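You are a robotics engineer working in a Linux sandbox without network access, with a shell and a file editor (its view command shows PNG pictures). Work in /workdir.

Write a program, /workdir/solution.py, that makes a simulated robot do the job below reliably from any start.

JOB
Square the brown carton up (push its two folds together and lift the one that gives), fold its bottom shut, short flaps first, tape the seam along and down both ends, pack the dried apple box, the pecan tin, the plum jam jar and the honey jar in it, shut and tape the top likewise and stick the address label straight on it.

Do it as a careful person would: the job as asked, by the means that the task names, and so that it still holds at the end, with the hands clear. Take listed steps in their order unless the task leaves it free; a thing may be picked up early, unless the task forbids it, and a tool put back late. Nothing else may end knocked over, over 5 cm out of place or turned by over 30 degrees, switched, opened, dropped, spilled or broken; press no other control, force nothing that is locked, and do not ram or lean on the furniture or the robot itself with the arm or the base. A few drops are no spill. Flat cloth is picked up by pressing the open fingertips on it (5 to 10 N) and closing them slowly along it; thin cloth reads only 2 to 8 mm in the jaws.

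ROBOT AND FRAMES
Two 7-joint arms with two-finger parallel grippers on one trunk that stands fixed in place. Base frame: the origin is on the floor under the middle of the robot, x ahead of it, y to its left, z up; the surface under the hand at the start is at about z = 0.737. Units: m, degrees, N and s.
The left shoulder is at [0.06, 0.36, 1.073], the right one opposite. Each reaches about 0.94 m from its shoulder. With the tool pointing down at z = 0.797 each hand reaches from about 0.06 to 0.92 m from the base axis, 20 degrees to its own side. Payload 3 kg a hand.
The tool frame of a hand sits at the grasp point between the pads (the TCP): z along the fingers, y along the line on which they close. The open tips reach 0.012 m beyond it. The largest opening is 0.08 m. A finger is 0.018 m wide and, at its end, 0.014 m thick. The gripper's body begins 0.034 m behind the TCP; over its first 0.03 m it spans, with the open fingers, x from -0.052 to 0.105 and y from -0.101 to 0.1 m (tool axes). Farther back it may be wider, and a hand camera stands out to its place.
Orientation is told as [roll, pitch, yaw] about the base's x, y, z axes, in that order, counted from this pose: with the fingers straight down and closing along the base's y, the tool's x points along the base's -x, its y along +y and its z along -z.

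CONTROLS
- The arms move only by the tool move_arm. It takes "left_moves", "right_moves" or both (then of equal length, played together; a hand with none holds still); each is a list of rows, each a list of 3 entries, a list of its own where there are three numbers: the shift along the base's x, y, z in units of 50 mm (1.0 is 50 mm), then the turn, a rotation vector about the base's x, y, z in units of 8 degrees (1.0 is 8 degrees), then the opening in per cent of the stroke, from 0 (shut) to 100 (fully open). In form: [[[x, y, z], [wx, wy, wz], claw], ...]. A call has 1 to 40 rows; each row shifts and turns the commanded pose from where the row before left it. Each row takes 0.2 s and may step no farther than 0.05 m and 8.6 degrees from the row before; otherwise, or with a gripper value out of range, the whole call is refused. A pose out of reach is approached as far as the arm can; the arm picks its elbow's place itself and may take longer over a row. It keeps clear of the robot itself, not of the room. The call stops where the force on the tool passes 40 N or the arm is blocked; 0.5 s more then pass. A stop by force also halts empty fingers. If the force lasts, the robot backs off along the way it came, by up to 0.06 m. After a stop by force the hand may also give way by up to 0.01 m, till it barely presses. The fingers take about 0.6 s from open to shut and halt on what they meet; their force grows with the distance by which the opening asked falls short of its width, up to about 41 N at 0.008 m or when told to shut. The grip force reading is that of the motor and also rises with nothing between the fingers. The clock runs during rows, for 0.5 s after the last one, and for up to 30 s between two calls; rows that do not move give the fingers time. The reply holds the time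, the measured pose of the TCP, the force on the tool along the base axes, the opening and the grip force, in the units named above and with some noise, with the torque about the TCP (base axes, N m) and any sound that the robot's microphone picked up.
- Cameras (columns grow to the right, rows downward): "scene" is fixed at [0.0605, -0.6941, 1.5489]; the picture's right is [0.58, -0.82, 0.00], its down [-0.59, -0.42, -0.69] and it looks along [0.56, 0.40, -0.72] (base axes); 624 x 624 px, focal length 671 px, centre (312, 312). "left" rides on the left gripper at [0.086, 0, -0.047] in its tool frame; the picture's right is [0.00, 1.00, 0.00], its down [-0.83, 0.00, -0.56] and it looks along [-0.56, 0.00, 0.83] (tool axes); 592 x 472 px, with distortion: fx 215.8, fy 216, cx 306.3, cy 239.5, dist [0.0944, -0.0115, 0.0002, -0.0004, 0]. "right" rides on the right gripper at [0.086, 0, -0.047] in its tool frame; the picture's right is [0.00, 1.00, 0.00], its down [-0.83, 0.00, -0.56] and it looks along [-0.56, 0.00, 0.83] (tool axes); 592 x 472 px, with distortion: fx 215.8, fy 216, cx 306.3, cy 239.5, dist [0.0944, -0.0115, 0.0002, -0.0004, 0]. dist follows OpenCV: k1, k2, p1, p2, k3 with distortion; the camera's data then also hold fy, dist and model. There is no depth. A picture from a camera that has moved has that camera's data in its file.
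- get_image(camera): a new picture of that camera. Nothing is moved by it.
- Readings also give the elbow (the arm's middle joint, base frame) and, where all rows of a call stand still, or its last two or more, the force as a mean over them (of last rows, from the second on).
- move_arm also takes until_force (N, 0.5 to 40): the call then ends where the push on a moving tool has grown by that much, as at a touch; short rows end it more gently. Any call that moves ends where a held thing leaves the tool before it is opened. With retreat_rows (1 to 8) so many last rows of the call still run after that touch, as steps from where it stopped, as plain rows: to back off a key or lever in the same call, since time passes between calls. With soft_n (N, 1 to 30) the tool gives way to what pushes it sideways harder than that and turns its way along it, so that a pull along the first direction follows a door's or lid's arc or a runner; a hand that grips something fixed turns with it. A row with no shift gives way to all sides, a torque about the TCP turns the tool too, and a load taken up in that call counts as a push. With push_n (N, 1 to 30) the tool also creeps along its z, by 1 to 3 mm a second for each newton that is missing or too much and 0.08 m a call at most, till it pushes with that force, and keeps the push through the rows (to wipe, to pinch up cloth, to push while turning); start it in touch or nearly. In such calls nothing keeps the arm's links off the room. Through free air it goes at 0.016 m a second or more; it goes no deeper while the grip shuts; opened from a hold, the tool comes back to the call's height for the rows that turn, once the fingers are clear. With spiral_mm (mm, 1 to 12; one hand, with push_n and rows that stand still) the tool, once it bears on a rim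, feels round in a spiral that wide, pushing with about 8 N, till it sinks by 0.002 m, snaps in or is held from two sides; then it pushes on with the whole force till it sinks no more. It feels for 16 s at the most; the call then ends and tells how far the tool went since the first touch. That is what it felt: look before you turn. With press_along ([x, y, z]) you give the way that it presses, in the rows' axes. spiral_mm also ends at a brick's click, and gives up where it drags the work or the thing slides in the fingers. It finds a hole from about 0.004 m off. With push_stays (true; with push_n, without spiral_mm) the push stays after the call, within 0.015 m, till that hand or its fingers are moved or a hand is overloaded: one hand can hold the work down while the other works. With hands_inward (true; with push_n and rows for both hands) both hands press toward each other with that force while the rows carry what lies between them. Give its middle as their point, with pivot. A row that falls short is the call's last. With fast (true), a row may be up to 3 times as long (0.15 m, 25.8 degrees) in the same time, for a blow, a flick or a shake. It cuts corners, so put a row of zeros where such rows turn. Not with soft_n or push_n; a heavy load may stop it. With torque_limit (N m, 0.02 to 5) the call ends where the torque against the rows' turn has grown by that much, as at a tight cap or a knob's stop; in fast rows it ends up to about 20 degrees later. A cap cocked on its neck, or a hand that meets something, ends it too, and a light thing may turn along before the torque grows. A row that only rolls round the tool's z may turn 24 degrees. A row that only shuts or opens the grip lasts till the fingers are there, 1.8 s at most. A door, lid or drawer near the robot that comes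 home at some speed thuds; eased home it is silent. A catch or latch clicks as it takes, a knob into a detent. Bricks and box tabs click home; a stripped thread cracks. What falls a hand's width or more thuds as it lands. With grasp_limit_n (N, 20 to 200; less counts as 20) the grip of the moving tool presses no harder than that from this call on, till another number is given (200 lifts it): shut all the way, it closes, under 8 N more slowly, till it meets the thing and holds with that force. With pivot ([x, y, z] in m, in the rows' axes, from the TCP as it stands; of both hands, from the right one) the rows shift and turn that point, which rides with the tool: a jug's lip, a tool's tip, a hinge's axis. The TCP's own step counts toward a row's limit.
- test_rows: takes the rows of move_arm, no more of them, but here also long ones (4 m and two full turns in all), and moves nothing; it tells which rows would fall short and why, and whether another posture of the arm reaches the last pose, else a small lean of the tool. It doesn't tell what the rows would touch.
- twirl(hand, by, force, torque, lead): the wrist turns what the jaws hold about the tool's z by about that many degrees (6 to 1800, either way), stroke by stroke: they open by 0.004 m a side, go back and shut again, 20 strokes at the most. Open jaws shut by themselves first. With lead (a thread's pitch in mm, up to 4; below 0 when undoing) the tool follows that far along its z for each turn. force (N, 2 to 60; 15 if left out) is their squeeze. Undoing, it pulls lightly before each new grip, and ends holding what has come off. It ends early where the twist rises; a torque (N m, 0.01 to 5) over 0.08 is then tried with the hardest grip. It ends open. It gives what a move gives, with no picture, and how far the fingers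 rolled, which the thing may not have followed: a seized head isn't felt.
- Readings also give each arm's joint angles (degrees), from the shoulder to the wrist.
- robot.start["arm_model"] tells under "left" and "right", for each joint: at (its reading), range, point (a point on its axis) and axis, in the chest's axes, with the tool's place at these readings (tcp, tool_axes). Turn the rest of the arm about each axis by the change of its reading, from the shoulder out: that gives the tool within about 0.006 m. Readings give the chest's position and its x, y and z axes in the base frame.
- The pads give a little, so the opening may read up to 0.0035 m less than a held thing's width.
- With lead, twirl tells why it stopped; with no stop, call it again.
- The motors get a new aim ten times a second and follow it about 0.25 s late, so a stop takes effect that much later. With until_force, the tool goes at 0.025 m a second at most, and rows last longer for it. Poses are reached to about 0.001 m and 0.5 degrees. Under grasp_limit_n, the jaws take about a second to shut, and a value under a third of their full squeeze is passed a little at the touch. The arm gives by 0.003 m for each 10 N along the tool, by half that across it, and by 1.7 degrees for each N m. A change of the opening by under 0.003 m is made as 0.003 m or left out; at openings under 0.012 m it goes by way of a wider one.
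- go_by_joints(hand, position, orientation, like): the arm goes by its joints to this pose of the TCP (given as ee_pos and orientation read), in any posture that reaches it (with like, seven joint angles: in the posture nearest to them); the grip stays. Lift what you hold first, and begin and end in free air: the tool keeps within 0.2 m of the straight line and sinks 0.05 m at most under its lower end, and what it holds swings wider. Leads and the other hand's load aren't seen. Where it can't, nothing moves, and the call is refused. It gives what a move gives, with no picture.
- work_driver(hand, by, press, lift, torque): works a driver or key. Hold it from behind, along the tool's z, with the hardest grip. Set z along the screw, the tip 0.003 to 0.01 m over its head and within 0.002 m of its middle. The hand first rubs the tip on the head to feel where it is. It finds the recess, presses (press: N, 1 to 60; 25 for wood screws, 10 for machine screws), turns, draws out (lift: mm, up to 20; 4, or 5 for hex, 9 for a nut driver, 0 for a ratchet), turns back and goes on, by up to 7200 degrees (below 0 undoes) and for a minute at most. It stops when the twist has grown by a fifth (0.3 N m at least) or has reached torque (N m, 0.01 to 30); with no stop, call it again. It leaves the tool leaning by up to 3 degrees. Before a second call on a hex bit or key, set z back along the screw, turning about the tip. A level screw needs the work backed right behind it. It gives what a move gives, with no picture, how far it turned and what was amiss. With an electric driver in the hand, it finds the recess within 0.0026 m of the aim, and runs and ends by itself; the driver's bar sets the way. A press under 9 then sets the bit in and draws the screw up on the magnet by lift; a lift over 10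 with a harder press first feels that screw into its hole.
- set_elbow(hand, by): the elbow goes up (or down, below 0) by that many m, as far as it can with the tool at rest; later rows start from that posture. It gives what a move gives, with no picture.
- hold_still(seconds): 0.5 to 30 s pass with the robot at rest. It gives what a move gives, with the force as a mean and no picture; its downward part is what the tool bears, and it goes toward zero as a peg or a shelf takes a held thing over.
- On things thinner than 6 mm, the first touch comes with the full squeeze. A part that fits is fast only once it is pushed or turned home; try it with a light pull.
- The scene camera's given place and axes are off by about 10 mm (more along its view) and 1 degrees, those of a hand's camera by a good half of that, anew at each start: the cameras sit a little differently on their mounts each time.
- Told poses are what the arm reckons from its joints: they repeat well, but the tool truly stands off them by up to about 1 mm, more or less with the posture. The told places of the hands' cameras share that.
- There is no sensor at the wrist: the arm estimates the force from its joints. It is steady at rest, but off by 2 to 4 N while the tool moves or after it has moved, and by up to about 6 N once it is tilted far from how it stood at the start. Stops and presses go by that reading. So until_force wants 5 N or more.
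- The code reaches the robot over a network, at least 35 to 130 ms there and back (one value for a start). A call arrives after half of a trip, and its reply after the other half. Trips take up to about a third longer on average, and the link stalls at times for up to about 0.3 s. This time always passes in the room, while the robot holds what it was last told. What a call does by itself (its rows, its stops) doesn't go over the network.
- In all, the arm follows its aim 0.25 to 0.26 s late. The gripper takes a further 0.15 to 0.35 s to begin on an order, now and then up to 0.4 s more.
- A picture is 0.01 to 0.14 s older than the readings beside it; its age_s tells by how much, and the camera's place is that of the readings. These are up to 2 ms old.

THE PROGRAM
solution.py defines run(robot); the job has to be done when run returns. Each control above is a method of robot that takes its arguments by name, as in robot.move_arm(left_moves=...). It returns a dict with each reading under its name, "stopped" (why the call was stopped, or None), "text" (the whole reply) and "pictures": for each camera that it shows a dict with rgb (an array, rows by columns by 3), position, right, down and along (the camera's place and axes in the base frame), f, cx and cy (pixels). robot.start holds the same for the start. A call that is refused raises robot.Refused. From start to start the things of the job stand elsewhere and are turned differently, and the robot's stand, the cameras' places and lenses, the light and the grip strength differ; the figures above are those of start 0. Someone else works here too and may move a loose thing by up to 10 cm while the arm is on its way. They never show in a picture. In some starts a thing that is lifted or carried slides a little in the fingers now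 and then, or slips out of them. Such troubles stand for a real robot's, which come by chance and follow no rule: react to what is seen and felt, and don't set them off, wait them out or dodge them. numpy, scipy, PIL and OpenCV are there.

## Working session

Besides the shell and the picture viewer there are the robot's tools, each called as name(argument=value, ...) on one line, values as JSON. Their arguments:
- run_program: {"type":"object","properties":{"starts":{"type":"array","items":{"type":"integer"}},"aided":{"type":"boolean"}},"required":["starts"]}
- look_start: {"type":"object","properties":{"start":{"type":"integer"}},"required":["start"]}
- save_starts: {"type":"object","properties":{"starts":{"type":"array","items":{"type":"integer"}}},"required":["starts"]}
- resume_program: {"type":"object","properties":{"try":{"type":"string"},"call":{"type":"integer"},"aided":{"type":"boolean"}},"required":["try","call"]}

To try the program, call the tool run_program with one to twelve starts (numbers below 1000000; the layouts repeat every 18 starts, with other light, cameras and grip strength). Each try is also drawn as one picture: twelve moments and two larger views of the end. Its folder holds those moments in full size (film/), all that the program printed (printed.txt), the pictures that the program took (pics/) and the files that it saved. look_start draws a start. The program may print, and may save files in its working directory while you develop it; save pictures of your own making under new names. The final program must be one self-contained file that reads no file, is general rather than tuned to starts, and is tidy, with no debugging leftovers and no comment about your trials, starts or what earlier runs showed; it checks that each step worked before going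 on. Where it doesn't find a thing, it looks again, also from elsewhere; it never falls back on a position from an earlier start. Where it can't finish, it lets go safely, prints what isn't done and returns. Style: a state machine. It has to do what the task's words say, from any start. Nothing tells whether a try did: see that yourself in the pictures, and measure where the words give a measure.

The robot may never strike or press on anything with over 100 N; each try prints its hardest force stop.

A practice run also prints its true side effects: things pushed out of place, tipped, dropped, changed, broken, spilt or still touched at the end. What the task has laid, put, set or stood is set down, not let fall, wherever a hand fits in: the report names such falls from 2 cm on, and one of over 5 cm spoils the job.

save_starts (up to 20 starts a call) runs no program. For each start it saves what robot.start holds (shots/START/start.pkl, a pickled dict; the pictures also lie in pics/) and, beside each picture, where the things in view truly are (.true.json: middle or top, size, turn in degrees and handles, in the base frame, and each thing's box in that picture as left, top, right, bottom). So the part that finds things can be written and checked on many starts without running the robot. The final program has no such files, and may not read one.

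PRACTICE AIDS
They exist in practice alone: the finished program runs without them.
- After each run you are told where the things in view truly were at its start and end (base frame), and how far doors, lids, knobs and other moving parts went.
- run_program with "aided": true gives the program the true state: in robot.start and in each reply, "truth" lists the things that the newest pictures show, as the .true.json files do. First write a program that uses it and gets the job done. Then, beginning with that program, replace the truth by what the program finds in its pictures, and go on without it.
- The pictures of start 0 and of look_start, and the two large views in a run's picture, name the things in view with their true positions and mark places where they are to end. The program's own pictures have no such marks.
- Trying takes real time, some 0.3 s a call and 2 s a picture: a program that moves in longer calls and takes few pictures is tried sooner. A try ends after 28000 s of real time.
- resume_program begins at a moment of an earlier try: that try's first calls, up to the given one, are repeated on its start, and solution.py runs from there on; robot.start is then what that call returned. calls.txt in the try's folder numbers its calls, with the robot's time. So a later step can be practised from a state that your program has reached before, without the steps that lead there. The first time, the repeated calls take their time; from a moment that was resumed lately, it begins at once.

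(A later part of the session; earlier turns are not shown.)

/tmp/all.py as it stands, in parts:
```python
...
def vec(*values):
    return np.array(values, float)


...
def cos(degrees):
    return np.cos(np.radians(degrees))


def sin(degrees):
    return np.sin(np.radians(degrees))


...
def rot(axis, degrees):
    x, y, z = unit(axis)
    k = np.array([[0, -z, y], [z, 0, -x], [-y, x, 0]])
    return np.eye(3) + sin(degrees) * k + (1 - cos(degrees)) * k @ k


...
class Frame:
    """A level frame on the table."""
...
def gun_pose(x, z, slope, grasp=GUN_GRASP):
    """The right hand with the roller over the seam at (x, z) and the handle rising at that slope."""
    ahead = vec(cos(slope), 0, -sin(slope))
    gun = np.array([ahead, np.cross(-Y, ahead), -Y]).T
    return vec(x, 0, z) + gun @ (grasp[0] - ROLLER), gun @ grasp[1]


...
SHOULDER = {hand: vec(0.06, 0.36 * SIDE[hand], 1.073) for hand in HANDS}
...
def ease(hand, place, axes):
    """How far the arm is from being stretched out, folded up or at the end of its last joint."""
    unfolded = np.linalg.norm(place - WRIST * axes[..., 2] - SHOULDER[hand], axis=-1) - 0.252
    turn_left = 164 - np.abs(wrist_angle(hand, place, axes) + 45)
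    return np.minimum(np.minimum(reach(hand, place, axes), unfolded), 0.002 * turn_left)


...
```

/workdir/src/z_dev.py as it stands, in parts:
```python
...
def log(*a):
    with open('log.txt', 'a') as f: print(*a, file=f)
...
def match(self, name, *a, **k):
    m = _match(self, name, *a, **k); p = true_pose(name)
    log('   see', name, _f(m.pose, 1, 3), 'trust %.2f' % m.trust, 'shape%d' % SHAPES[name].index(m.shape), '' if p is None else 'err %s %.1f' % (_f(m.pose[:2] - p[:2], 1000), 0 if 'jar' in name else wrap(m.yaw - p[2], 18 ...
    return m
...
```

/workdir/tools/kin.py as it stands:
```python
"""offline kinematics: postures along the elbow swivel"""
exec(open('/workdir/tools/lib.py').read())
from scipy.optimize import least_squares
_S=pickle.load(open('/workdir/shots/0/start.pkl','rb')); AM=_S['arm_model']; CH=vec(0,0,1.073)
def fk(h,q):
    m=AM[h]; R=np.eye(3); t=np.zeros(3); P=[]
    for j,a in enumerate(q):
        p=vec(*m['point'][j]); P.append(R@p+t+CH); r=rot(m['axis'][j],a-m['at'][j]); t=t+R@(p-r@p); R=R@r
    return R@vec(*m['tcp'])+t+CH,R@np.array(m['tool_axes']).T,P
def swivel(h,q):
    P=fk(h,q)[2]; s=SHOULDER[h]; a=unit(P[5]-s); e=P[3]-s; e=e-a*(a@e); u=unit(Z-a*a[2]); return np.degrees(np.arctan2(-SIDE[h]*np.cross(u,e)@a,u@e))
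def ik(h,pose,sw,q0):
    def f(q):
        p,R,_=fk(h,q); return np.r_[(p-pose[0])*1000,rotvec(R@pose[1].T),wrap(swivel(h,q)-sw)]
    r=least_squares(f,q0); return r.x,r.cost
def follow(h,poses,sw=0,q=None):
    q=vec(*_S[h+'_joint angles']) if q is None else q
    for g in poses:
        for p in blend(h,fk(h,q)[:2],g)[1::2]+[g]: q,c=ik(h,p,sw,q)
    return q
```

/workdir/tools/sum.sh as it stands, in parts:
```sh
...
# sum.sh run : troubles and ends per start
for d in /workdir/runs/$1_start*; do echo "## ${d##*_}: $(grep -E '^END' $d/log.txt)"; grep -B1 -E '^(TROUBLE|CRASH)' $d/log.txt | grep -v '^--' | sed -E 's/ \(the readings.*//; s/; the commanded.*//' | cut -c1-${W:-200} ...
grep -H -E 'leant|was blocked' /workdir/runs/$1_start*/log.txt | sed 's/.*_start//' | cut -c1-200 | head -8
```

run_program(starts=[1014,1017,1023,1040,1001,1004], aided=true)

```text
start 1014: the program ran to its end; ended at 1139 s after 558 calls; force stops 0; side effects: pp pecans was dropped, not set down; pecan tin was let fall 21 cm into its place; picture: runs/070_start1014/film.png
truly, at the start (base frame, m): brown carton middle [0.454, -0.181, 0.732], turned -70.0 degrees; dried apple box middle [0.344, 0.191, 0.747], turned -89.0 degrees; brown carton inside top [0.412, -0.197, 0.819], turned -70.0 degrees; pecan tin middle [0.448, 0.237, 0.745], turned -69.0 degrees; plum jam jar middle [0.493, 0.058, 0.759], turned -89.0 degrees; honey jar middle [0.394, 0.026, 0.759], turned -93.0 degrees; address label middle [0.597, 0.122, 0.805], turned -79.0 degrees; label feeder middle [0.623, 0.127, 0.768], turned -79.0 degrees; brown carton back wall middle [0.513, -0.341, 0.742], turned to 178.0 degrees (shut 90.0, open 0.0); brown carton back top flap middle [0.601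, -0.308, 0.742], turned to 0.0 degrees (shut 90.0, open 0.0); brown carton back bottom flap middle [0.425, -0.373, 0.742], turned to 0.0 degrees (shut 90.0, open 0.0); red tape gun middle [0.602, -0.577, 0.759], turned 22.0 degrees; brown carton front top flap middle [0.542, -0.149, 0.732], turned to 0.0 degrees (shut 90.0, open 0.0); brown carton left wall middle [0.442, -0.148, 0.739], turned to 2.0 degrees (shut 90.0, open 0.0); brown carton left top flap middle [0.526, -0.117, 0.739], turned to 0.0 degrees (shut 90.0, open 0.0); brown carton front bottom flap middle [0.366, -0.214, 0.732], turned to 0.0 degrees (shut 90.0, open 0.0)
truly, at the end (base frame, m): brown carton middle [0.534, -0.408, 0.783], turned -174.0 degrees; dried apple box middle [0.432, -0.356, 0.755], turned -83.0 degrees; brown carton inside top [0.525, -0.322, 0.738], turned -174.0 degrees; pecan tin middle [0.525, -0.346, 0.749], turned 97.0 degrees; plum jam jar middle [0.493, 0.058, 0.759], turned -89.0 degrees; honey jar middle [0.64, -0.061, 0.759], turned -93.0 degrees; address label middle [0.597, 0.122, 0.805], turned -79.0 degrees; brown carton back top flap middle [0.51, -0.236, 0.877], turned to -0.1 degrees (shut 90.0, open 0.0); brown carton front top flap middle [0.538, -0.441, 0.862], turned to -49.3 degrees (shut 90.0, open 0.0); brown carton right top flap middle [0.401, -0.335, 0.873], turned to -0.0 degrees (shut 90.0, open 0.0); brown carton left top flap middle [0.643, -0.309, 0.873], turned to -0.0 degrees (shut 90.0, open 0.0); brown carton back wall middle [0.51, -0.236, 0.783], turned to 92.2 degrees (shut 90.0, open 0.0); brown carton right wall middle [0.401, -0.335, 0.783], turned to 87.8 degrees (shut 90.0, open 0.0); brown carton left wall middle [0.643, -0.309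, 0.783], turned to 87.8 degrees (shut 90.0, open 0.0); brown carton front bottom flap middle [0.53, -0.365, 0.732], turned to 90.1 degrees (shut 90.0, open 0.0); brown carton right bottom flap middle [0.444, -0.329, 0.736], turned to 89.8 degrees (shut 90.0, open 0.0)
truly, parts that move: brown carton back wall turns from 90 (shut) to 0 (open) degrees: 178 at the start, 45 to 178 on the way, 92.2 at the end; brown carton back top flap turns from 90 (shut) to 0 (open) degrees: 0 at the start, -5.5 to 1.2 on the way, -0.1 at the end; brown carton back bottom flap turns from 90 (shut) to 0 (open) degrees: 0 at the start, 0 to 90.3 on the way, 90 at the end; brown carton front top flap turns from 90 (shut) to 0 (open) degrees: 0 at the start, -85.6 to 2.5 on the way, -49.3 at the end; brown carton left wall turns from 90 (shut) to 0 (open) degrees: 2 at the start, 2 to 135 on the way, 87.8 at the end; brown carton left top flap turns from 90 (shut) to 0 (open) degrees: 0 at the start, 0 to 0 on the way, -0 at the end; brown carton front bottom flap turns from 90 (shut) to 0 (open) degrees: 0 at the start, 0 to 90.3 on the way, 90.1 at the end; brown carton left bottom flap turns from 90 (shut) to 0 (open) degrees: 0 at the start, 0 to 145.7 on the way, 89.8 at the end
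Trying to pack the goods: the held thing left the tool
Trying to pack the goods: the held thing left the tool
Trying to pack the goods: the fingers do not get round the pecan tin
Trying to pack the goods: the fingers do not get round the pecan tin
Trying to pack the goods: the fingers do not get round the pecan tin
Trying to pack the goods: the fingers do not get round the pecan tin
Trying to pack the goods: the fingers do not get round the pecan tin
Trying to pack the goods: the fingers do not get round the pecan tin

start 1017: the program ran to its end; ended at 950 s after 422 calls; force stops 2, the hardest at 60 N; side effects: pp apples was dropped, not set down; dried apple box was let fall 11 cm into its place; picture: runs/070_start1017/film.png
truly, at the start (base frame, m): brown carton middle [0.592, -0.286, 0.747], turned -94.0 degrees; dried apple box middle [0.54, 0.137, 0.762], turned -176.0 degrees; brown carton inside top [0.548, -0.282, 0.833], turned -94.0 degrees; pecan tin middle [0.601, 0.01, 0.76], turned 22.0 degrees; plum jam jar middle [0.474, -0.06, 0.773], turned -155.0 degrees; honey jar middle [0.611, -0.112, 0.773], turned -3.0 degrees; address label middle [0.721, 0.022, 0.82], turned -77.0 degrees; label feeder middle [0.746, 0.028, 0.782], turned -77.0 degrees; brown carton left bottom flap middle [0.505, -0.244, 0.754], turned to 0.0 degrees (shut 90.0, open 0.0); brown carton front bottom flap middle [0.499, -0.279, 0.747], turned to 0.0 degrees (shut 90.0, open 0.0); brown carton left wall middle [0.595, -0.251, 0.754], turned to 2.0 degrees (shut 90.0, open 0.0); brown carton back bottom flap middle [0.487, -0.448, 0.757], turned to 0.0 degrees (shut 90.0, open 0.0); strainer hopper middle [0.724, 0.448, 0.781], turned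 -95.0 degrees; brown carton back wall middle [0.58, -0.455, 0.757], turned to 178.0 degrees (shut 90.0, open 0.0); brown carton right bottom flap middle [0.488, -0.484, 0.75], turned to -0.0 degrees (shut 90.0, open 0.0); brown carton left top flap middle [0.685, -0.257, 0.754], turned to 0.0 degrees (shut 90.0, open 0.0)
truly, at the end (base frame, m): brown carton middle [0.546, -0.414, 0.797], turned -169.0 degrees; dried apple box middle [0.507, -0.337, 0.768], turned 105.0 degrees; brown carton inside top [0.53, -0.329, 0.753], turned -169.0 degrees; pecan tin middle [0.68, -0.502, 0.76], turned -99.0 degrees; plum jam jar middle [0.702, -0.099, 0.773], turned -65.0 degrees; honey jar middle [0.661, 0.139, 0.773], turned -94.0 degrees; address label middle [0.721, 0.022, 0.82], turned -77.0 degrees; brown carton back top flap middle [0.509, -0.257, 0.89], turned to 15.6 degrees (shut 90.0, open 0.0); brown carton right top flap middle [0.406, -0.353, 0.887], turned to -1.5 degrees (shut 90.0, open 0.0); brown carton front top flap middle [0.552, -0.446, 0.877], turned to -48.7 degrees (shut 90.0, open 0.0); brown carton back wall middle [0.507, -0.245, 0.797], turned to 92.3 degrees (shut 90.0, open 0.0); brown carton left top flap middle [0.646, -0.307, 0.887], turned to 0.0 degrees (shut 90.0, open 0.0); brown carton right wall middle [0.407, -0.353, 0.797], turned to 87.7 degrees (shut 90.0, open 0.0); brown carton back bottom flap middle [0.515, -0.288, 0.747], turned to 90.2 degrees (shut 90.0, open 0.0); brown carton left wall middle [0.646, -0.307, 0.797], turned to 87.7 degrees (shut 90.0, open 0.0); brown carton right bottom flap middle [0.449, -0.343, 0.751], turned to 89.9 degrees (shut 90.0, open 0.0)
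truly, parts that move: brown carton left bottom flap turns from 90 (shut) to 0 (open) degrees: 0 at the start, 0 to 145.9 on the way, 89.9 at the end; brown carton front bottom flap turns from 90 (shut) to 0 (open) degrees: 0 at the start, -0.1 to 90.3 on the way, 90.1 at the end; brown carton left wall turns from 90 (shut) to 0 (open) degrees: 2 at the start, 2 to 135 on the way, 87.7 at the end; brown carton back bottom flap turns from 90 (shut) to 0 (open) degrees: 0 at the start, 0 to 90.3 on the way, 90.2 at the end; brown carton back wall turns from 90 (shut) to 0 (open) degrees: 178 at the start, 45 to 178 on the way, 92.3 at the end; brown carton right bottom flap turns from 90 (shut) to 0 (open) degrees: -0 at the start, -0 to 144.8 on the way, 89.9 at the end; brown carton left top flap turns from 90 (shut) to 0 (open) degrees: 0 at the start, 0 to 0 on the way, 0 at the end; brown carton right wall turns from 90 (shut) to 0 (open) degrees: 2 at the start, 2 to 135 on the way, 87.7 at the end
Trying to make room for the carton: the held thing left the tool
Trying to square the carton up: stopped in row 3 (right hand): the force on the tool passed its limit at 40 N (the readings are from after the stop); the commanded pose is now the measured one
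Trying to pack the goods: the held thing left the tool
Trying to pack the goods: the left hand did not get where it was sent
Trying to pack the goods: the left hand did not get where it was sent
Trying to pack the goods: the left hand did not get where it was sent
Trying to pack the goods: the left hand did not get where it was sent
Trying to pack the goods: stopped in row 16 (right hand): the force on the tool passed its limit at 60 N (the readings are from after the stop); the commanded pose is now the measured one

start 1023: the program ran to its end; ended at 1504 s after 729 calls; force stops 0; side effects: pp gun is still touched; picture: runs/070_start1023/film.png
truly, at the start (base frame, m): brown carton middle [0.733, -0.28, 0.742], turned -114.0 degrees; dried apple box middle [0.571, 0.111, 0.757], turned -20.0 degrees; brown carton inside top [0.692, -0.261, 0.828], turned -114.0 degrees; pecan tin middle [0.714, 0.053, 0.755], turned -134.0 degrees; plum jam jar middle [0.881, -0.159, 0.768], turned -37.0 degrees; honey jar middle [0.576, -0.004, 0.768], turned -103.0 degrees; address label middle [0.837, 0.005, 0.815], turned -79.0 degrees; brown carton back bottom flap middle [0.577, -0.396, 0.752], turned to 0.0 degrees (shut 90.0, open 0.0); brown carton right bottom flap middle [0.566, -0.429, 0.745], turned to -0.0 degrees (shut 90.0, open 0.0); brown carton front bottom flap middle [0.647, -0.241, 0.742], turned to 0.0 degrees (shut 90.0, open 0.0); brown carton left bottom flap middle [0.665, -0.21, 0.749], turned to 0.0 degrees (shut 90.0, open 0.0); brown carton back wall middle [0.662, -0.434, 0.752], turned to 178.0 degrees (shut 90.0, open 0.0); brown carton right wall middle [0.648, -0.467, 0.745], turned to 2.0 degrees (shut 90.0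, open 0.0); brown carton left wall middle [0.747, -0.248, 0.749], turned to 2.0 degrees (shut 90.0, open 0.0); brown carton back top flap middle [0.748, -0.473, 0.752], turned to 0.0 degrees (shut 90.0, open 0.0); label feeder middle [0.862, 0.01, 0.777], turned -79.0 degrees
truly, at the end (base frame, m): brown carton middle [0.646, -0.358, 0.792], turned 180.0 degrees; address label middle [0.837, 0.005, 0.815], turned -79.0 degrees; red tape gun middle [0.876, -0.278, 1.061], turned 176.0 degrees; brown carton back top flap middle [0.64, -0.219, 0.869], turned to 53.3 degrees (shut 90.0, open 0.0); brown carton right top flap middle [0.564, -0.269, 0.84], turned to 88.9 degrees (shut 90.0, open 0.0); brown carton front top flap middle [0.646, -0.328, 0.874], turned to 43.9 degrees (shut 90.0, open 0.0); brown carton right wall middle [0.521, -0.271, 0.792], turned to 87.7 degrees (shut 90.0, open 0.0); brown carton left top flap middle [0.721, -0.273, 0.84], turned to 88.7 degrees (shut 90.0, open 0.0); brown carton back wall middle [0.64, -0.184, 0.792], turned to 92.3 degrees (shut 90.0, open 0.0); brown carton left wall middle [0.765, -0.271, 0.792], turned to 87.7 degrees (shut 90.0, open 0.0); leaflet middle [1.066, -0.366, 0.873], turned -91.0 degrees; label feeder middle [0.862, 0.01, 0.777], turned -79.0 degrees
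truly, parts that move: brown carton back bottom flap turns from 90 (shut) to 0 (open) degrees: 0 at the start, 0 to 90.3 on the way, 90 at the end; brown carton right bottom flap turns from 90 (shut) to 0 (open) degrees: -0 at the start, -0 to 146.1 on the way, 89.7 at the end; brown carton front bottom flap turns from 90 (shut) to 0 (open) degrees: 0 at the start, 0 to 90.3 on the way, 90 at the end; brown carton left bottom flap turns from 90 (shut) to 0 (open) degrees: 0 at the start, -0.1 to 145.7 on the way, 89.7 at the end; brown carton back wall turns from 90 (shut) to 0 (open) degrees: 178 at the start, 45 to 178 on the way, 92.3 at the end; brown carton right wall turns from 90 (shut) to 0 (open) degrees: 2 at the start, 2 to 135 on the way, 87.7 at the end; brown carton left wall turns from 90 (shut) to 0 (open) degrees: 2 at the start, 2 to 135 on the way, 87.7 at the end; brown carton back top flap turns from 90 (shut) to 0 (open) degrees: 0 at the start, -5.2 to 90.3 on the way, 53.3 at the end
Trying to make room for the carton: the held thing left the tool
Trying to pack the goods: the held thing left the tool
Trying to pack the goods: the held thing left the tool
Trying to pack the goods: the held thing left the tool
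Trying to pack the goods: the fingers do not get round the pecan tin
Trying to pack the goods: the fingers do not get round the pecan tin
Trying to pack the goods: the fingers do not get round the pecan tin
Trying to pack the goods: the fingers do not get round the pecan tin

start 1040: the program ran to its end; ended at 743 s after 362 calls; force stops 0; side effects: none; picture: runs/070_start1040/film.png
truly, at the start (base frame, m): brown carton middle [0.48, -0.347, 0.737], turned -83.0 degrees; dried apple box middle [0.462, 0.089, 0.753], turned -113.0 degrees; brown carton inside top [0.436, -0.353, 0.824], turned -83.0 degrees; pecan tin middle [0.577, -0.002, 0.751], turned 118.0 degrees; plum jam jar middle [0.489, -0.14, 0.764], turned -73.0 degrees; honey jar middle [0.435, -0.057, 0.764], turned -179.0 degrees; address label middle [0.701, -0.041, 0.811], turned -99.0 degrees; brown carton back wall middle [0.5, -0.516, 0.747], turned to 178.0 degrees (shut 90.0, open 0.0); brown carton back bottom flap middle [0.407, -0.527, 0.747], turned to 0.0 degrees (shut 90.0, open 0.0); brown carton front bottom flap middle [0.387, -0.358, 0.737], turned to 0.0 degrees (shut 90.0, open 0.0); brown carton back top flap middle [0.594, -0.504, 0.747], turned to 0.0 degrees (shut 90.0, open 0.0); brown carton left bottom flap middle [0.386, -0.323, 0.744], turned to 0.0 degrees (shut 90.0, open 0.0); brown carton left wall middle [0.476, -0.312, 0.744], turned to 2.0 degrees (shut 90.0, open 0.0); brown carton front top flap middle [0.573, -0.336, 0.737], turned to 0.0 degrees (shut 90.0, open 0.0); brown carton left top flap middle [0.565, -0.301, 0.744], turned to 0.0 degrees (shut 90.0, open 0.0); red tape gun middle [0.586, -0.704, 0.765], turned -1.0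 degrees
truly, at the end (base frame, m): brown carton middle [0.656, -0.451, 0.872], turned 43.0 degrees; dried apple box middle [0.462, 0.089, 0.753], turned -113.0 degrees; brown carton inside top [0.596, -0.388, 0.917], turned 43.0 degrees; pecan tin middle [0.577, -0.002, 0.751], turned 118.0 degrees; plum jam jar middle [0.643, 0.097, 0.764], turned -73.0 degrees; honey jar middle [0.435, -0.057, 0.764], turned -179.0 degrees; address label middle [0.701, -0.041, 0.811], turned -99.0 degrees; brown carton left wall middle [0.51, -0.469, 0.872], turned to 87.7 degrees (shut 90.0, open 0.0); brown carton left bottom flap middle [0.542, -0.441, 0.919], turned to 90.0 degrees (shut 90.0, open 0.0); brown carton front bottom flap middle [0.626, -0.42, 0.923], turned to 90.3 degrees (shut 90.0, open 0.0); brown carton left top flap middle [0.51, -0.469, 0.782], turned to -0.0 degrees (shut 90.0, open 0.0); brown carton back bottom flap middle [0.571, -0.352, 0.923], turned to 90.3 degrees (shut 90.0, open 0.0); red tape gun middle [0.59, -0.704, 0.765], turned 2.0 degrees; brown carton back wall middle [0.541, -0.32, 0.872], turned to 92.3 degrees (shut 90.0, open 0.0); brown carton right bottom flap middle [0.655, -0.331, 0.919], turned to 90.0 degrees (shut 90.0, open 0.0)
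truly, parts that move: brown carton back wall turns from 90 (shut) to 0 (open) degrees: 178 at the start, 45 to 178 on the way, 92.3 at the end; brown carton back bottom flap turns from 90 (shut) to 0 (open) degrees: 0 at the start, 0 to 90.3 on the way, 90.3 at the end; brown carton front bottom flap turns from 90 (shut) to 0 (open) degrees: 0 at the start, -0.4 to 90.3 on the way, 90.3 at the end; brown carton back top flap turns from 90 (shut) to 0 (open) degrees: 0 at the start, -0.2 to 1.7 on the way, 0.7 at the end; brown carton left bottom flap turns from 90 (shut) to 0 (open) degrees: 0 at the start, 0 to 146.4 on the way, 90 at the end; brown carton left wall turns from 90 (shut) to 0 (open) degrees: 2 at the start, 2 to 135 on the way, 87.7 at the end; brown carton front top flap turns from 90 (shut) to 0 (open) degrees: 0 at the start, 0 to 1.8 on the way, 1 at the end; brown carton left top flap turns from 90 (shut) to 0 (open) degrees: 0 at the start, 0 to 0 on the way, -0 at the end
Trying to tape the bottom: the tape gun has caught on the carton
Trying to tape the bottom: the tape gun has caught on the carton
Trying to tape the bottom: the right hand did not get where it was sent
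Trying to tape the bottom: the right hand did not get where it was sent
Trying to tape the bottom: the right hand did not get where it was sent
Not done: tape the bottom; turn it upright; open it for packing; pack the goods; see that they are all in; fold the top's short flaps; fold the top's long flaps; tape the top; lay the label on; press the label down

start 1001: the program ran to its end; ended at 1217 s after 611 calls; force stops 1, the hardest at 40 N; side effects: pp apples broken; picture: runs/070_start1001/film.png
truly, at the start (base frame, m): brown carton middle [0.65, -0.242, 0.733], turned -114.0 degrees; dried apple box middle [0.519, 0.06, 0.748], turned -152.0 degrees; brown carton inside top [0.61, -0.224, 0.82], turned -114.0 degrees; pecan tin middle [0.591, 0.176, 0.746], turned 160.0 degrees; plum jam jar middle [0.589, -0.051, 0.76], turned 137.0 degrees; honey jar middle [0.479, 0.164, 0.76], turned 37.0 degrees; address label middle [0.762, -0.025, 0.806], turned -83.0 degrees; label feeder middle [0.788, -0.022, 0.769], turned -83.0 degrees; brown carton back bottom flap middle [0.494, -0.358, 0.743], turned to 0.0 degrees (shut 90.0, open 0.0); brown carton front bottom flap middle [0.565, -0.203, 0.733], turned to 0.0 degrees (shut 90.0, open 0.0); brown carton left bottom flap middle [0.583, -0.173, 0.74], turned to 0.0 degrees (shut 90.0, open 0.0); brown carton right bottom flap middle [0.483, -0.391, 0.736], turned to -0.0 degrees (shut 90.0, open 0.0); brown carton back wall middle [0.58, -0.397, 0.743], turned to 178.0 degrees (shut 90.0, open 0.0); brown carton left wall middle [0.665, -0.21, 0.74], turned to 2.0 degrees (shut 90.0, open 0.0); brown carton right wall middle [0.565, -0.429, 0.736], turned to 2.0 degrees (shut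 90.0, open 0.0); brown carton back top flap middle [0.665, -0.436, 0.743], turned to 0.0 degrees (shut 90.0, open 0.0)
truly, at the end (base frame, m): brown carton middle [0.586, -0.359, 0.783], turned -176.0 degrees; dried apple box middle [0.515, 0.09, 0.748], turned -175.0 degrees; brown carton inside top [0.579, -0.273, 0.739], turned -176.0 degrees; pecan tin middle [0.591, 0.176, 0.746], turned 160.0 degrees; plum jam jar middle [0.702, 0.098, 0.76], turned 137.0 degrees; honey jar middle [0.479, 0.164, 0.76], turned 37.0 degrees; address label middle [0.762, -0.025, 0.806], turned -83.0 degrees; brown carton back top flap middle [0.567, -0.186, 0.877], turned to 0.2 degrees (shut 90.0, open 0.0); brown carton back wall middle [0.567, -0.186, 0.783], turned to 92.0 degrees (shut 90.0, open 0.0); label feeder middle [0.788, -0.022, 0.769], turned -83.0 degrees; brown carton back bottom flap middle [0.57, -0.229, 0.733], turned to 90.2 degrees (shut 90.0, open 0.0); brown carton right top flap middle [0.455, -0.282, 0.873], turned to -0.0 degrees (shut 90.0, open 0.0); brown carton right wall middle [0.455, -0.282, 0.783], turned to 88.0 degrees (shut 90.0, open 0.0); brown carton right bottom flap middle [0.498, -0.277, 0.737], turned to 89.9 degrees (shut 90.0, open 0.0); brown carton left bottom flap middle [0.655, -0.268, 0.737], turned to 89.9 degrees (shut 90.0, open 0.0); brown carton left top flap middle [0.698, -0.263, 0.873], turned to -0.1 degrees (shut 90.0, open 0.0)
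truly, parts that move: brown carton back bottom flap turns from 90 (shut) to 0 (open) degrees: 0 at the start, 0 to 90.3 on the way, 90.2 at the end; brown carton front bottom flap turns from 90 (shut) to 0 (open) degrees: 0 at the start, -0.3 to 90.3 on the way, 90.2 at the end; brown carton left bottom flap turns from 90 (shut) to 0 (open) degrees: 0 at the start, -0.1 to 147.9 on the way, 89.9 at the end; brown carton right bottom flap turns from 90 (shut) to 0 (open) degrees: -0 at the start, -0 to 143.5 on the way, 89.9 at the end; brown carton back wall turns from 90 (shut) to 0 (open) degrees: 178 at the start, 45 to 178 on the way, 92 at the end; brown carton left wall turns from 90 (shut) to 0 (open) degrees: 2 at the start, 2 to 135 on the way, 88 at the end; brown carton right wall turns from 90 (shut) to 0 (open) degrees: 2 at the start, 2 to 135 on the way, 88 at the end; brown carton back top flap turns from 90 (shut) to 0 (open) degrees: 0 at the start, -5.8 to 1.6 on the way, 0.2 at the end
Trying to pack the goods: the held thing left the tool
Trying to pack the goods: the held thing left the tool
Trying to pack the goods: the fingers do not get round the dried apple box
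Trying to pack the goods: the fingers do not get round the dried apple box
Trying to pack the goods: the fingers do not get round the dried apple box
Trying to pack the goods: the fingers do not get round the dried apple box
Trying to pack the goods: the fingers do not get round the dried apple box
Trying to pack the goods: the fingers do not get round the dried apple box

start 1004: the program ran to its end; ended at 770 s after 360 calls; force stops 0; side effects: none; picture: runs/070_start1004/film.png
truly, at the start (base frame, m): brown carton middle [0.48, -0.347, 0.746], turned -83.0 degrees; dried apple box middle [0.462, 0.089, 0.761], turned -113.0 degrees; brown carton inside top [0.436, -0.353, 0.832], turned -83.0 degrees; pecan tin middle [0.577, -0.002, 0.759], turned 118.0 degrees; plum jam jar middle [0.489, -0.14, 0.772], turned -73.0 degrees; honey jar middle [0.435, -0.057, 0.772], turned -179.0 degrees; address label middle [0.701, -0.041, 0.819], turned -99.0 degrees; label feeder middle [0.727, -0.045, 0.781], turned -99.0 degrees; brown carton back bottom flap middle [0.407, -0.527, 0.756], turned to 0.0 degrees (shut 90.0, open 0.0); brown carton front bottom flap middle [0.387, -0.358, 0.746], turned to 0.0 degrees (shut 90.0, open 0.0); brown carton back wall middle [0.5, -0.516, 0.756], turned to 178.0 degrees (shut 90.0, open 0.0); brown carton left bottom flap middle [0.386, -0.323, 0.753], turned to 0.0 degrees (shut 90.0, open 0.0); brown carton left wall middle [0.476, -0.312, 0.753], turned to 2.0 degrees (shut 90.0, open 0.0); brown carton back top flap middle [0.594, -0.504, 0.756], turned to 0.0 degrees (shut 90.0, open 0.0); brown carton front top flap middle [0.573, -0.336, 0.746], turned to 0.0 degrees (shut 90.0, open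 0.0); brown carton left top flap middle [0.565, -0.301, 0.753], turned to 0.0 degrees (shut 90.0, open 0.0)
truly, at the end (base frame, m): brown carton middle [0.603, -0.443, 0.88], turned 22.0 degrees; dried apple box middle [0.462, 0.089, 0.761], turned -113.0 degrees; brown carton inside top [0.57, -0.363, 0.925], turned 22.0 degrees; pecan tin middle [0.577, -0.002, 0.759], turned 118.0 degrees; plum jam jar middle [0.7, 0.099, 0.772], turned -118.0 degrees; honey jar middle [0.602, 0.139, 0.772], turned -179.0 degrees; address label middle [0.701, -0.041, 0.819], turned -99.0 degrees; brown carton left bottom flap middle [0.501, -0.393, 0.927], turned to 90.0 degrees (shut 90.0, open 0.0); brown carton left wall middle [0.46, -0.408, 0.88], turned to 87.7 degrees (shut 90.0, open 0.0); brown carton front bottom flap middle [0.586, -0.403, 0.931], turned to 90.3 degrees (shut 90.0, open 0.0); brown carton left top flap middle [0.46, -0.408, 0.791], turned to -0.0 degrees (shut 90.0, open 0.0); brown carton back bottom flap middle [0.559, -0.32, 0.931], turned to 90.3 degrees (shut 90.0, open 0.0); red tape gun middle [0.589, -0.709, 0.773], turned -4.0 degrees; brown carton front top flap middle [0.602, -0.443, 0.787], turned to 1.0 degrees (shut 90.0, open 0.0); brown carton right bottom flap middle [0.645, -0.331, 0.927], turned to 90.0 degrees (shut 90.0, open 0.0); brown carton back wall middle [0.543, -0.28, 0.88], turned to 92.3 degrees (shut 90.0, open 0.0)
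truly, parts that move: brown carton back bottom flap turns from 90 (shut) to 0 (open) degrees: 0 at the start, 0 to 90.3 on the way, 90.3 at the end; brown carton front bottom flap turns from 90 (shut) to 0 (open) degrees: 0 at the start, -0.1 to 90.3 on the way, 90.3 at the end; brown carton back wall turns from 90 (shut) to 0 (open) degrees: 178 at the start, 45 to 178 on the way, 92.3 at the end; brown carton left bottom flap turns from 90 (shut) to 0 (open) degrees: 0 at the start, 0 to 146.8 on the way, 90 at the end; brown carton left wall turns from 90 (shut) to 0 (open) degrees: 2 at the start, 2 to 135 on the way, 87.7 at the end; brown carton back top flap turns from 90 (shut) to 0 (open) degrees: 0 at the start, -1.6 to 1.7 on the way, 0.9 at the end; brown carton front top flap turns from 90 (shut) to 0 (open) degrees: 0 at the start, 0 to 3.4 on the way, 1 at the end; brown carton left top flap turns from 90 (shut) to 0 (open) degrees: 0 at the start, 0 to 0 on the way, -0 at the end
Trying to tape the bottom: the tape gun has caught on the carton
Trying to tape the bottom: the tape gun has caught on the carton
Trying to tape the bottom: stopped in row 4 (right hand): the held thing left the tool; the commanded pose is now the measured one
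Trying to tape the bottom: the right hand did not get where it was sent
Trying to tape the bottom: the right hand did not get where it was sent
Not done: tape the bottom; turn it upright; open it for packing; pack the goods; see that they are all in; fold the top's short flaps; fold the top's long flaps; tape the top; lay the label on; press the label down
```

```bash
cd /workdir; f(){ grep -v -E 'joints|pic |>park|>look' runs/070_start$1/log.txt | awk '/^SLIP/{n++} n>='$2 | head -$3 | sed -E 's/ (lw|rw)8[0-9]//; s/ c[0-9]+,.*t90//; s/; the commanded.*//; s/ \(the readings.*//' | cut -c1-170; }; f 1001 1 44
```

```text
SLIP dried apple box 524,63,792 
TROUBLE pack the held thing left the tool
#282 back_off R 524,63,831 F-1,0,0 w0   
#283 clear_away R 524,63,831 F-1,0,0 w0   
#284 release R 524,63,831 F-1,0,0 w70   
#286 park R 390,-640,1100 F-0,0,1 w70 ftf-49  GO_BY_JOINTS
== pack @286 t595 real604
   see dried apple box 0.519,0.063,26.090 trust 0.86 shape0 err -0,1 -1.9 
   see carton 0.575,-0.273,4.458 [-48.3   0.1  -1.4   0.7] trust 0.71 err -1,-0 yaw 0.5 | ftf-49
#293 >take R 523,66,842 F-0,1,1 w80   
   see dried apple box 0.519,0.061,27.686 trust 0.80 shape0 err -0,-1 -0.3 
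#295 >take R 524,62,822 F-1,0,1 w65  
#296 take R 524,64,761 F-0,1,2 w65  
#297 take R 524,64,761 F0,1,2 w48  
#298 take R 524,64,792 F1,-0,-1 w48  
#299 >approach R 537,-43,1002 F-0,1,0 w60 e260 !! heard: crack, thud 
SLIP dried apple box 531,-0,1002 
TROUBLE pack the held thing left the tool
#300 clear_away R 537,-43,1002 F-1,1,1 w0  
#301 release R 537,-43,1002 F-0,1,1 w70  
#304 park R 390,-640,1100 F0,0,2 w70 ftf-49  GO_BY_JOINTS
== pack @304 t634 real633
   see dried apple box 0.526,0.010,11.431 trust 0.84 shape0 err -0,-2 -0.6 
   see carton 0.575,-0.273,4.592 [-48.6   0.4  -1.5   0.9] trust 0.67 err -1,-0 yaw 0.6 | ftf-49
#311 >take R 532,12,837 F-0,0,2 w80   
   see dried apple box 0.526,0.010,11.348 trust 0.75 shape0 err 0,-2 -0.7 
#313 >take R 532,11,818 F1,1,1 w65  
#314 take R 532,10,757 F0,0,3 w65  
#315 take R 532,10,757 F0,0,3 w45  
#316 take R 532,10,757 F0,0,3 w65  
#317 take R 532,10,838 F1,1,0 w65   
#318 >take R 532,12,838 F0,0,1 w80   
   see dried apple box 0.526,0.008,11.385 trust 0.76 shape0 err 0,-3 -0.6 
#320 >take R 532,9,817 F1,0,2 w65  
#321 take R 533,8,758 F-0,2,2 w65  
#322 take R 533,8,758 F-1,-1,3 w45  
#323 take R 533,8,758 F-1,-1,2 w65  
#324 take R 532,9,836 F0,-0,1 w65   
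#325 >take R 533,10,838 F-1,-1,-0 w80   
   see dried apple box 0.525,0.012,11.437 trust 0.75 shape0 err -1,3 -0.6 
#327 >take R 531,14,818 F-1,0,2 w65  
#328 take R 531,13,757 F-0,-0,2 w65  
#329 take R 531,13,758 F-1,-0,4 w45  
#330 take R 531,13,758 F-0,0,2 w65  
```

```bash
cd /workdir && cat > tools/slip.sh <<'E'
#!/bin/bash
# slip.sh run start nth lines
grep -v -E 'joints|pic |park |>look|clear_away|release|back_off' /workdir/runs/$1_start$2/log.txt | awk '/^SLIP/{n++} n>='$3 | head -$4 | sed -E 's/ (lw|rw)8[0-9]//; s/ c[0-9]+,.*t90//; s/; the commanded.*//; s/ \(the readings.*//; s/ ftf-[0-9]+//' | cut -c1-${W:-170}
E
chmod +x tools/slip.sh; tools/slip.sh 070 1014 2 14; echo; tools/slip.sh 070 1023 4 14; echo;  W=230 tools/slip.sh 070 1017 2 12; grep -B8 'limit at 60' runs/070_start1017/log.txt | head -9 | cut -c1-200
```

```text
SLIP pecan tin 527,-349,921 over
TROUBLE pack the held thing left the tool
== pack @392 t780 real849
   see pecan tin 0.526,-0.346,97.800 trust 0.70 shape0 err 1,0 0.8 
#395 >take R 526,-346,836 F0,0,3 w80  
   see pecan tin 0.504,-0.327,7.323 trust 0.34 shape0 err -21,19 -89.7 
   see pecan tin 0.527,-0.345,96.938 trust 0.74 shape0 err 2,1 -0.1 
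#399 >take R 527,-346,837 F-1,-1,0 w80  
   see pecan tin 0.505,-0.327,7.124 trust 0.33 shape0 err -20,19 -89.9 
   see pecan tin 0.527,-0.345,97.341 trust 0.72 shape0 err 2,1 0.3 
#403 >take R 527,-345,837 F-1,0,2 w80  
   see pecan tin 0.505,-0.327,7.005 trust 0.37 shape0 err -20,19 -90.0 
   see pecan tin 0.527,-0.345,97.243 trust 0.70 shape0 err 2,1 0.2 
#407 >take R 527,-346,837 F-0,-1,2 w80  

SLIP pecan tin 634,-279,981 over
TROUBLE pack the held thing left the tool
== pack @431 t888 real906
   see pecan tin 0.636,-0.269,78.191 trust 0.75 shape0 err 1,0 -0.8 
#434 >take R 641,-250,847 F-1,-1,0 w80  
#435 >take R 641,-250,847 F-0,-0,0 w80  SET_ELBOW
   see pecan tin 0.634,-0.267,79.398 trust 0.60 shape0 err -1,2 0.4 
   see pecan tin 0.636,-0.269,78.582 trust 0.78 shape0 err 1,0 -0.4 
#439 >take R 634,-278,847 F-0,-1,0 w80  
   see pecan tin 0.620,-0.230,150.000 trust 0.29 shape1 err -15,39 71.0 
   see pecan tin 0.636,-0.269,78.324 trust 0.77 shape0 err 1,0 -0.7 
#443 >take R 634,-278,846 F0,-2,0 w80  
   see pecan tin 0.620,-0.230,150.000 trust 0.27 shape1 err -15,39 71.0 
   see pecan tin 0.636,-0.269,78.594 trust 0.77 shape0 err 1,0 -0.4 

SLIP dried apple box 518,-326,858 over
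TROUBLE pack the held thing left the tool
== pack @353 t745 real759
   see dried apple box 0.505,-0.322,95.753 trust 0.79 shape0 err 2,-0 -0.2 tilt6
#357 >take L 505,-305,855 F2,1,10 w80 M0.3,0.4,0.0 e5 btf19  
   see dried apple box 0.504,-0.334,97.177 trust 0.26 shape0 err 1,-5 0.2 tilt6
   see dried apple box 0.510,-0.349,97.754 trust 0.67 shape0 err 4,0 -0.2 tilt6
#362 >take L 488,-193,1001 F-2,13,1 w80 M-1.1,-0.1,0.2 e194 btf5 !! left hand out of reach, approached as far as the arm can: row 20 (row 20: the arm would meet the other arm; short by 0.007 m and 1.0 degrees) 
#363 >take L 487,-193,1001 F-1,11,1 w80 M-0.9,0.0,0.1 e193 btf5 !! left hand out of reach, approached as far as the arm can: row 2 (row 2: the arm would meet the other arm; short by 0.032 m and 3.0 degrees) 
TROUBLE pack the left hand did not get where it was sent
== pack @365 t782 real796
   see dried apple box 0.510,-0.349,97.754 trust 0.72 shape0 err 4,0 -0.2 tilt6
#405 pic right
   see dried apple box 0.508,-0.366,98.426 trust 0.75 shape0 err 1,-6 0.4 tilt6
#406 >take R 509,-365,851 F-0,0,3 w80 btf6 ftf-49 rtf-2 c540,-425,797 y-173 t90  
#407 pic right
   see dried apple box 0.500,-0.356,92.551 trust 0.53 shape0 err -5,4 -5.4 tilt6
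#408 >look R 501,-367,1042 F1,1,1 w80 M0.3,0.1,-0.3 btf6 ftf-49 lw87 c539,-425,797 y-173 t90  
#409 pic right
   see dried apple box 0.509,-0.359,98.206 trust 0.67 shape0 err 5,1 0.2 tilt6
#410 >take R 512,-360,864 F1,1,2 w80 e13 btf19 ftf-49 c540,-430,797 y-173 t90 !! stopped in row 16 (right hand): the force on the tool passed its limit at 60 N (the readings are from after the stop); 
```

```bash
cd /workdir && for s in 1040 1004; do grep -m1 -B8 'TROUBLE tape_bottom' runs/070_start$s/log.txt | sed -E 's/ (lw|rw)8[0-9]//' | cut -c1-200; done; grep -h -E 'leant' runs/070*/log.txt | wc -l; grep -h -A1 -E 'SET_ELBOW|reach_across' runs/070_start1040/log.txt | grep -v '^--' | sed -E 's/ F.*(SET_ELBOW|GO_BY_JOINTS)/ \1/' | paste - - | head -24 | cut -c1-150
```

```text
#181 hold L 480,-339,939 F-1,2,18 w80 M-0.2,0.4,0.1 e12 c462,-495,872 y-5 t90  
#182 lay_tape R 244,-388,1084 F-1,-0,2 w22 M0.2,-0.4,-0.2 c462,-495,872 y-5 t90 !! heard: rip, rip, rip 
      roller [-96.1  -0.3  10.5] [ -2.2 -13.9  -0.1]
#183 lay_tape R 191,-384,1055 F7,-4,6 w28 M0.6,1.5,-0.1 e4 c462,-495,872 y-5 t90 !! the right upper arm leant on something, up to 15 N heard: rip 
      roller [-146.3    0.3  -15.3] [10.2 23.3  0.4]
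#184 withdraw_gun R 183,-385,1057 F16,-6,-3 w29 M0.6,1.5,0.1 c462,-495,872 y-5 t90 !! the right upper arm leant on something, up to 20 N heard: snap 
#185 withdraw_gun R 313,-392,1195 F-3,2,-5 w22 M0.0,0.3,-0.4 e4 c462,-495,872 y-5 t90 !! the right upper arm leant on something, up to 16 N 
#186 lift L 479,-338,1007 F0,2,-2 w80 e12 c462,-495,872 y-5 t90  
TROUBLE tape_bottom the tape gun has caught on the carton
#194 hold L 483,-299,947 F0,2,18 w80 M-0.2,0.7,0.0 e11 c480,-456,880 y0 t90  
#195 lay_tape R 252,-372,1093 F3,2,-2 w22 M0.4,-0.6,0.3 c480,-456,880 y0 t90 !! heard: rip, rip, rip 
      roller [-96.7  -0.2  10.3] [  0.1 -12.9  -0.9]
#196 lay_tape R 198,-373,1064 F14,-2,1 w26 M0.4,1.3,0.4 e3 c480,-456,880 y0 t90 !! the right upper arm leant on something, up to 13 N heard: rip 
      roller [-146.7   -0.2  -15. ] [ 5.2 21.2  1.5]
#197 withdraw_gun R 191,-374,1066 F16,-4,-4 w27 M0.4,0.9,0.5 c480,-456,880 y0 t90 !! the right upper arm leant on something, up to 17 N 
#198 withdraw_gun R 322,-369,1203 F3,2,-8 w22 e4 c480,-456,880 y0 t90 !! the right upper arm leant on something, up to 13 N 
#199 lift L 482,-299,1015 F1,0,-2 w80 M0.2,0.5,-0.0 e12 c480,-456,880 y0 t90  
TROUBLE tape_bottom the tape gun has caught on the carton
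33
#5 >park L 370,499,1100 SET_ELBOW	    joints -18,-39,-5,150,-4,69,-21
#20 >park L 370,500,1101 SET_ELBOW	    joints -12,-40,-11,150,-7,69,-18
#61 >open_tube L 494,-152,810 SET_ELBOW	    joints 37,42,13,100,-10,38,-36
#79 >park L 493,-168,797 SET_ELBOW	    joints 37,43,14,104,87,21,-128
#96 reach_across L 481,-125,986 GO_BY_JOINTS	    joints 30,21,6,125,120,69,-62
#121 >park L 370,500,1100 SET_ELBOW	    joints -12,-40,-11,150,-7,69,-18
#199 >look R 310,-392,1060 SET_ELBOW	    joints -29,-62,20,167,18,74,-19
#201 >look R 310,-391,1060 SET_ELBOW	    joints -14,-60,7,167,6,72,-7
#209 >take R 534,-721,825 SET_ELBOW	    joints -19,31,-18,117,16,35,-48
#248 >park L 371,500,1099 SET_ELBOW	    joints -2,-41,-19,150,-13,70,-12
#260 >look R 313,-360,1060 SET_ELBOW	    joints -4,-59,4,167,3,71,4
#267 >take R 538,-721,845 SET_ELBOW	    joints -12,30,-25,116,20,38,-52
#307 >park L 369,499,1100 SET_ELBOW	    joints -3,-42,-19,150,-13,70,-12
```

```bash
cd /workdir && ls runs/070_start1040/film | head -20; cat > /tmp/a.py <<'E'
exec(open('/workdir/tools/kin.py').read())
import re
for d in sorted(glob.glob('/workdir/runs/068_*')+glob.glob('/workdir/runs/070_*')):
    L=[l for l in open(d+'/log.txt') if re.match(r'#\d+ (lay_tape|withdraw_gun|meet_wall) R',l)]
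    if not L: continue
    spot=[l for l in open(d+'/log.txt') if 'see carton' in l and '[5' in l][0].split()[2]
    spot=vec(*spot.split(',')); l=min(L[:30],key=lambda l:int(l.split()[3].split(',')[0]))
    pose=Frame(spot,.74)(gun_pose(-.149,.177,35))[0]
    q=follow('right',[Frame(spot,.74)(gun_pose(0,.2,90))[0],pose]); P=fk('right',q)[2]
    print(d[-13:],spot,pose[0],q.round(),'elbow',P[3],'ease %.3f'%ease('right',*pose),'LEANT' if any('leant' in l for l in L[:30]) else '')
E
python3 /tmp/a.py
```

```text
00_0s.png
01_28s.png
02_57s.png
03_96s.png
04_126s.png
05_162s.png
06_207s.png
07_288s.png
08_363s.png
09_505s.png
10_631s.png
11_743s.png
068_start1003 [ 0.58 -0.3  -0.56] [ 0.29 -0.3   1.06] [-38. -24.   0. 168.  58. 111. -25.] elbow [ 0.02 -0.33  1.4 ] ease 0.022 
068_start1007 [ 0.53 -0.24  9.55] [ 0.24 -0.29  1.06] [-38. -27.   0. 170.  48. 116. -28.] elbow [ 0.   -0.32  1.39] ease 0.001 
068_start1012 [  0.64  -0.19 -10.45] [ 0.36 -0.14  1.06] [  7. -29.   0. 173. 104.  80. -20.] elbow [-0.02 -0.37  1.39] ease 0.010 
068_start1014 [ 0.52 -0.31  4.13] [ 0.23 -0.33  1.06] [-51. -26.   0. 169.  41. 119. -32.] elbow [ 0.02 -0.31  1.39] ease 0.003 LEANT
068_start1023 [ 0.62 -0.24 -6.52] [ 0.34 -0.21  1.06] [-13. -30.   0. 174.  85.  94. -19.] elbow [-0.02 -0.34  1.39] ease 0.007 
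068_start1040 [ 0.47 -0.41 -5.48] [ 0.19 -0.38  1.06] [-70. -26.   0. 168.  31. 123. -37.] elbow [ 0.04 -0.3   1.39] ease -0.003 LEANT
068_start1063 [ 0.61 -0.28 -4.56] [ 0.32 -0.26  1.06] [-26. -27.   0. 171.  72. 102. -21.] elbow [-0.   -0.33  1.39] ease 0.017 
068_start1070 [ 0.55 -0.12 15.21] [ 0.27 -0.19  1.06] [-12. -27.   0. 171.  67. 106. -22.] elbow [-0.01 -0.34  1.39] ease 0.012 
068_start1072 [ 0.56 -0.21 10.11] [ 0.27 -0.26  1.06] [-29. -25.   0. 169.  57. 112. -26.] elbow [ 0.01 -0.33  1.39] ease 0.017 
070_start1001 [ 0.58 -0.28  4.68] [ 0.29 -0.3   1.06] [-37. -21.   0. 165.  54. 113. -27.] elbow [ 0.03 -0.34  1.4 ] ease 0.035 
070_start1004 [ 0.48 -0.37 -0.01] [ 0.19 -0.37  1.06] [-64. -25.   0. 168.  32. 123. -37.] elbow [ 0.03 -0.31  1.39] ease 0.002 LEANT
070_start1014 [ 0.52 -0.31  4.76] [ 0.23 -0.33  1.06] [-50. -25.   0. 168.  41. 119. -32.] elbow [ 0.02 -0.31  1.39] ease 0.007 LEANT
070_start1017 [ 0.53 -0.3   4.51] [ 0.24 -0.32  1.06] [-47. -26.   0. 169.  44. 118. -30.] elbow [ 0.02 -0.31  1.39] ease 0.004 
070_start1023 [  0.64  -0.23 -10.51] [ 0.36 -0.18  1.06] [ -3. -30.   0. 174.  96.  86. -19.] elbow [-0.02 -0.35  1.39] ease 0.008 
070_start1040 [ 0.47 -0.41 -5.42] [ 0.18 -0.38  1.06] [ 109.   25. -180.  168.   30.  123.  -37.] elbow [ 0.04 -0.3   1.39] ease -0.001 LEANT
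```

```bash
cd /workdir && cat tools/bind.py; cat > /tmp/a.py <<'E'
exec(open('/workdir/tools/lib.py').read())
import re
for d in ('068_start1014','070_start1014','070_start1017','068_start1007','070_start1004'):
    T=open('/workdir/runs/%s/log.txt'%d).read().split('\n')
    spot=vec(*[l for l in T if 'see carton' in l and '[5' in l][0].split()[2].split(','))
    L=[l for l in T if re.match(r'#\d+ (lay_tape|withdraw_gun|meet_wall) R',l) and int(l.split()[3].split(',')[0])<1000*spot[0]-255]
    o=[]
    for l in L[:14]:
        p=vec(*l.split()[3].split(','))/1000; e=p+rot(Z,spot[2])@vec(-cos(35),0,sin(35))*.101-SHOULDER['right']
        o.append('%s%s'%((e*1000).round().astype(int).tolist(),re.findall(r'up to (\d+)',l) or ''))
    print(d,*o[::2],o[-1])
E
python3 /tmp/a.py | sed 's/, /,/g'
```

```text
"""what limits the closing spot in the given layouts"""
import sys
exec(open('/workdir/tools/lib.py').read())
sw=closing_sweep(); ims=[]
def detail(room,spot):
    F=Frame(spot,room.table); out={'feet':-distance(placed([sw.feet],spot,room.table)[0],room.top).max()}
    for h in HANDS:
        for k,p in enumerate(sw.poses[h]):
            q=F(p)[0]; out['%s%d%s'%(h[0],k,'r' if reach(h,*q)==ease(h,*q) else 'w' if abs(wrist_angle(h,*q)+45)>150 else 'f')]=ease(h,*q)
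    out['elbow']=elbow_room(*F(*sw.pairs[0])); P=placed([sw.points],spot,room.table)[0]
    for n in (GUN,LABEL,LEAFLET):
        d=np.min([distance(P,b) for b in room.things[n].blocks],0); out[n[:5]+str((sw.points[d.argmin()]*1000).astype(int))]=d.min()
    return ' '.join('%s:%d'%(k,v*1000) for k,v in sorted(out.items(),key=lambda kv:kv[1])[:6])
for i in map(int,sys.argv[1:]):
    room,flat=world(i); spots=grid(span(0.58, 0.16, 0.01), span(-0.22, 0.26, 0.01), range(-20, 36, 5))
    sp,inw=room.margins(sw,spots); spot=spots[np.argmax(20*np.minimum(sp,.022)-.03*inw-.002*abs(spots[:,2]-5))]
    print(i,spot,detail(room,spot))
    im=np.full((450,600,3),255,np.uint8); px=lambda p:np.stack([200-p[...,1]*500,(1.15-p[...,0])*500],-1).astype(np.int32)
    cv2.polylines(im,[px(room.top[0])],True,(0,0,0))
    for p,q in zip(px(placed([sw.points],spot,0)[0]),sw.points): cv2.circle(im,tuple(map(int,p)),1,(255,0,0) if q[2]<.08 else (0,170,0),-1)
    for n,f in room.things.items():
        for b in f.blocks: cv2.polylines(im,[cv2.convexHull(px(b.reshape(-1,3)))],True,(0,0,0))
    ims.append(im)
sheet(ims,2,.9)
068_start1014 [89,21,32]['4'] [94,22,-5] [109,23,10]
070_start1014 [95,16,31]['9'] [100,17,-6]['9'] [95,-2,33] [100,-1,33] [114,0,12] [114,0,12]
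070_start1017 [100,30,45] [107,30,45] [107,30,9] [123,31,23]
068_start1007 [104,56,38] [110,57,38] [110,57,2] [97,47,-45] [104,48,-44] [105,48,-81] [121,51,-66]
070_start1004 [55,-13,49]['13'] [58,-15,49]['27'] [68,28,66]['20'] [68,29,66]['20']
```

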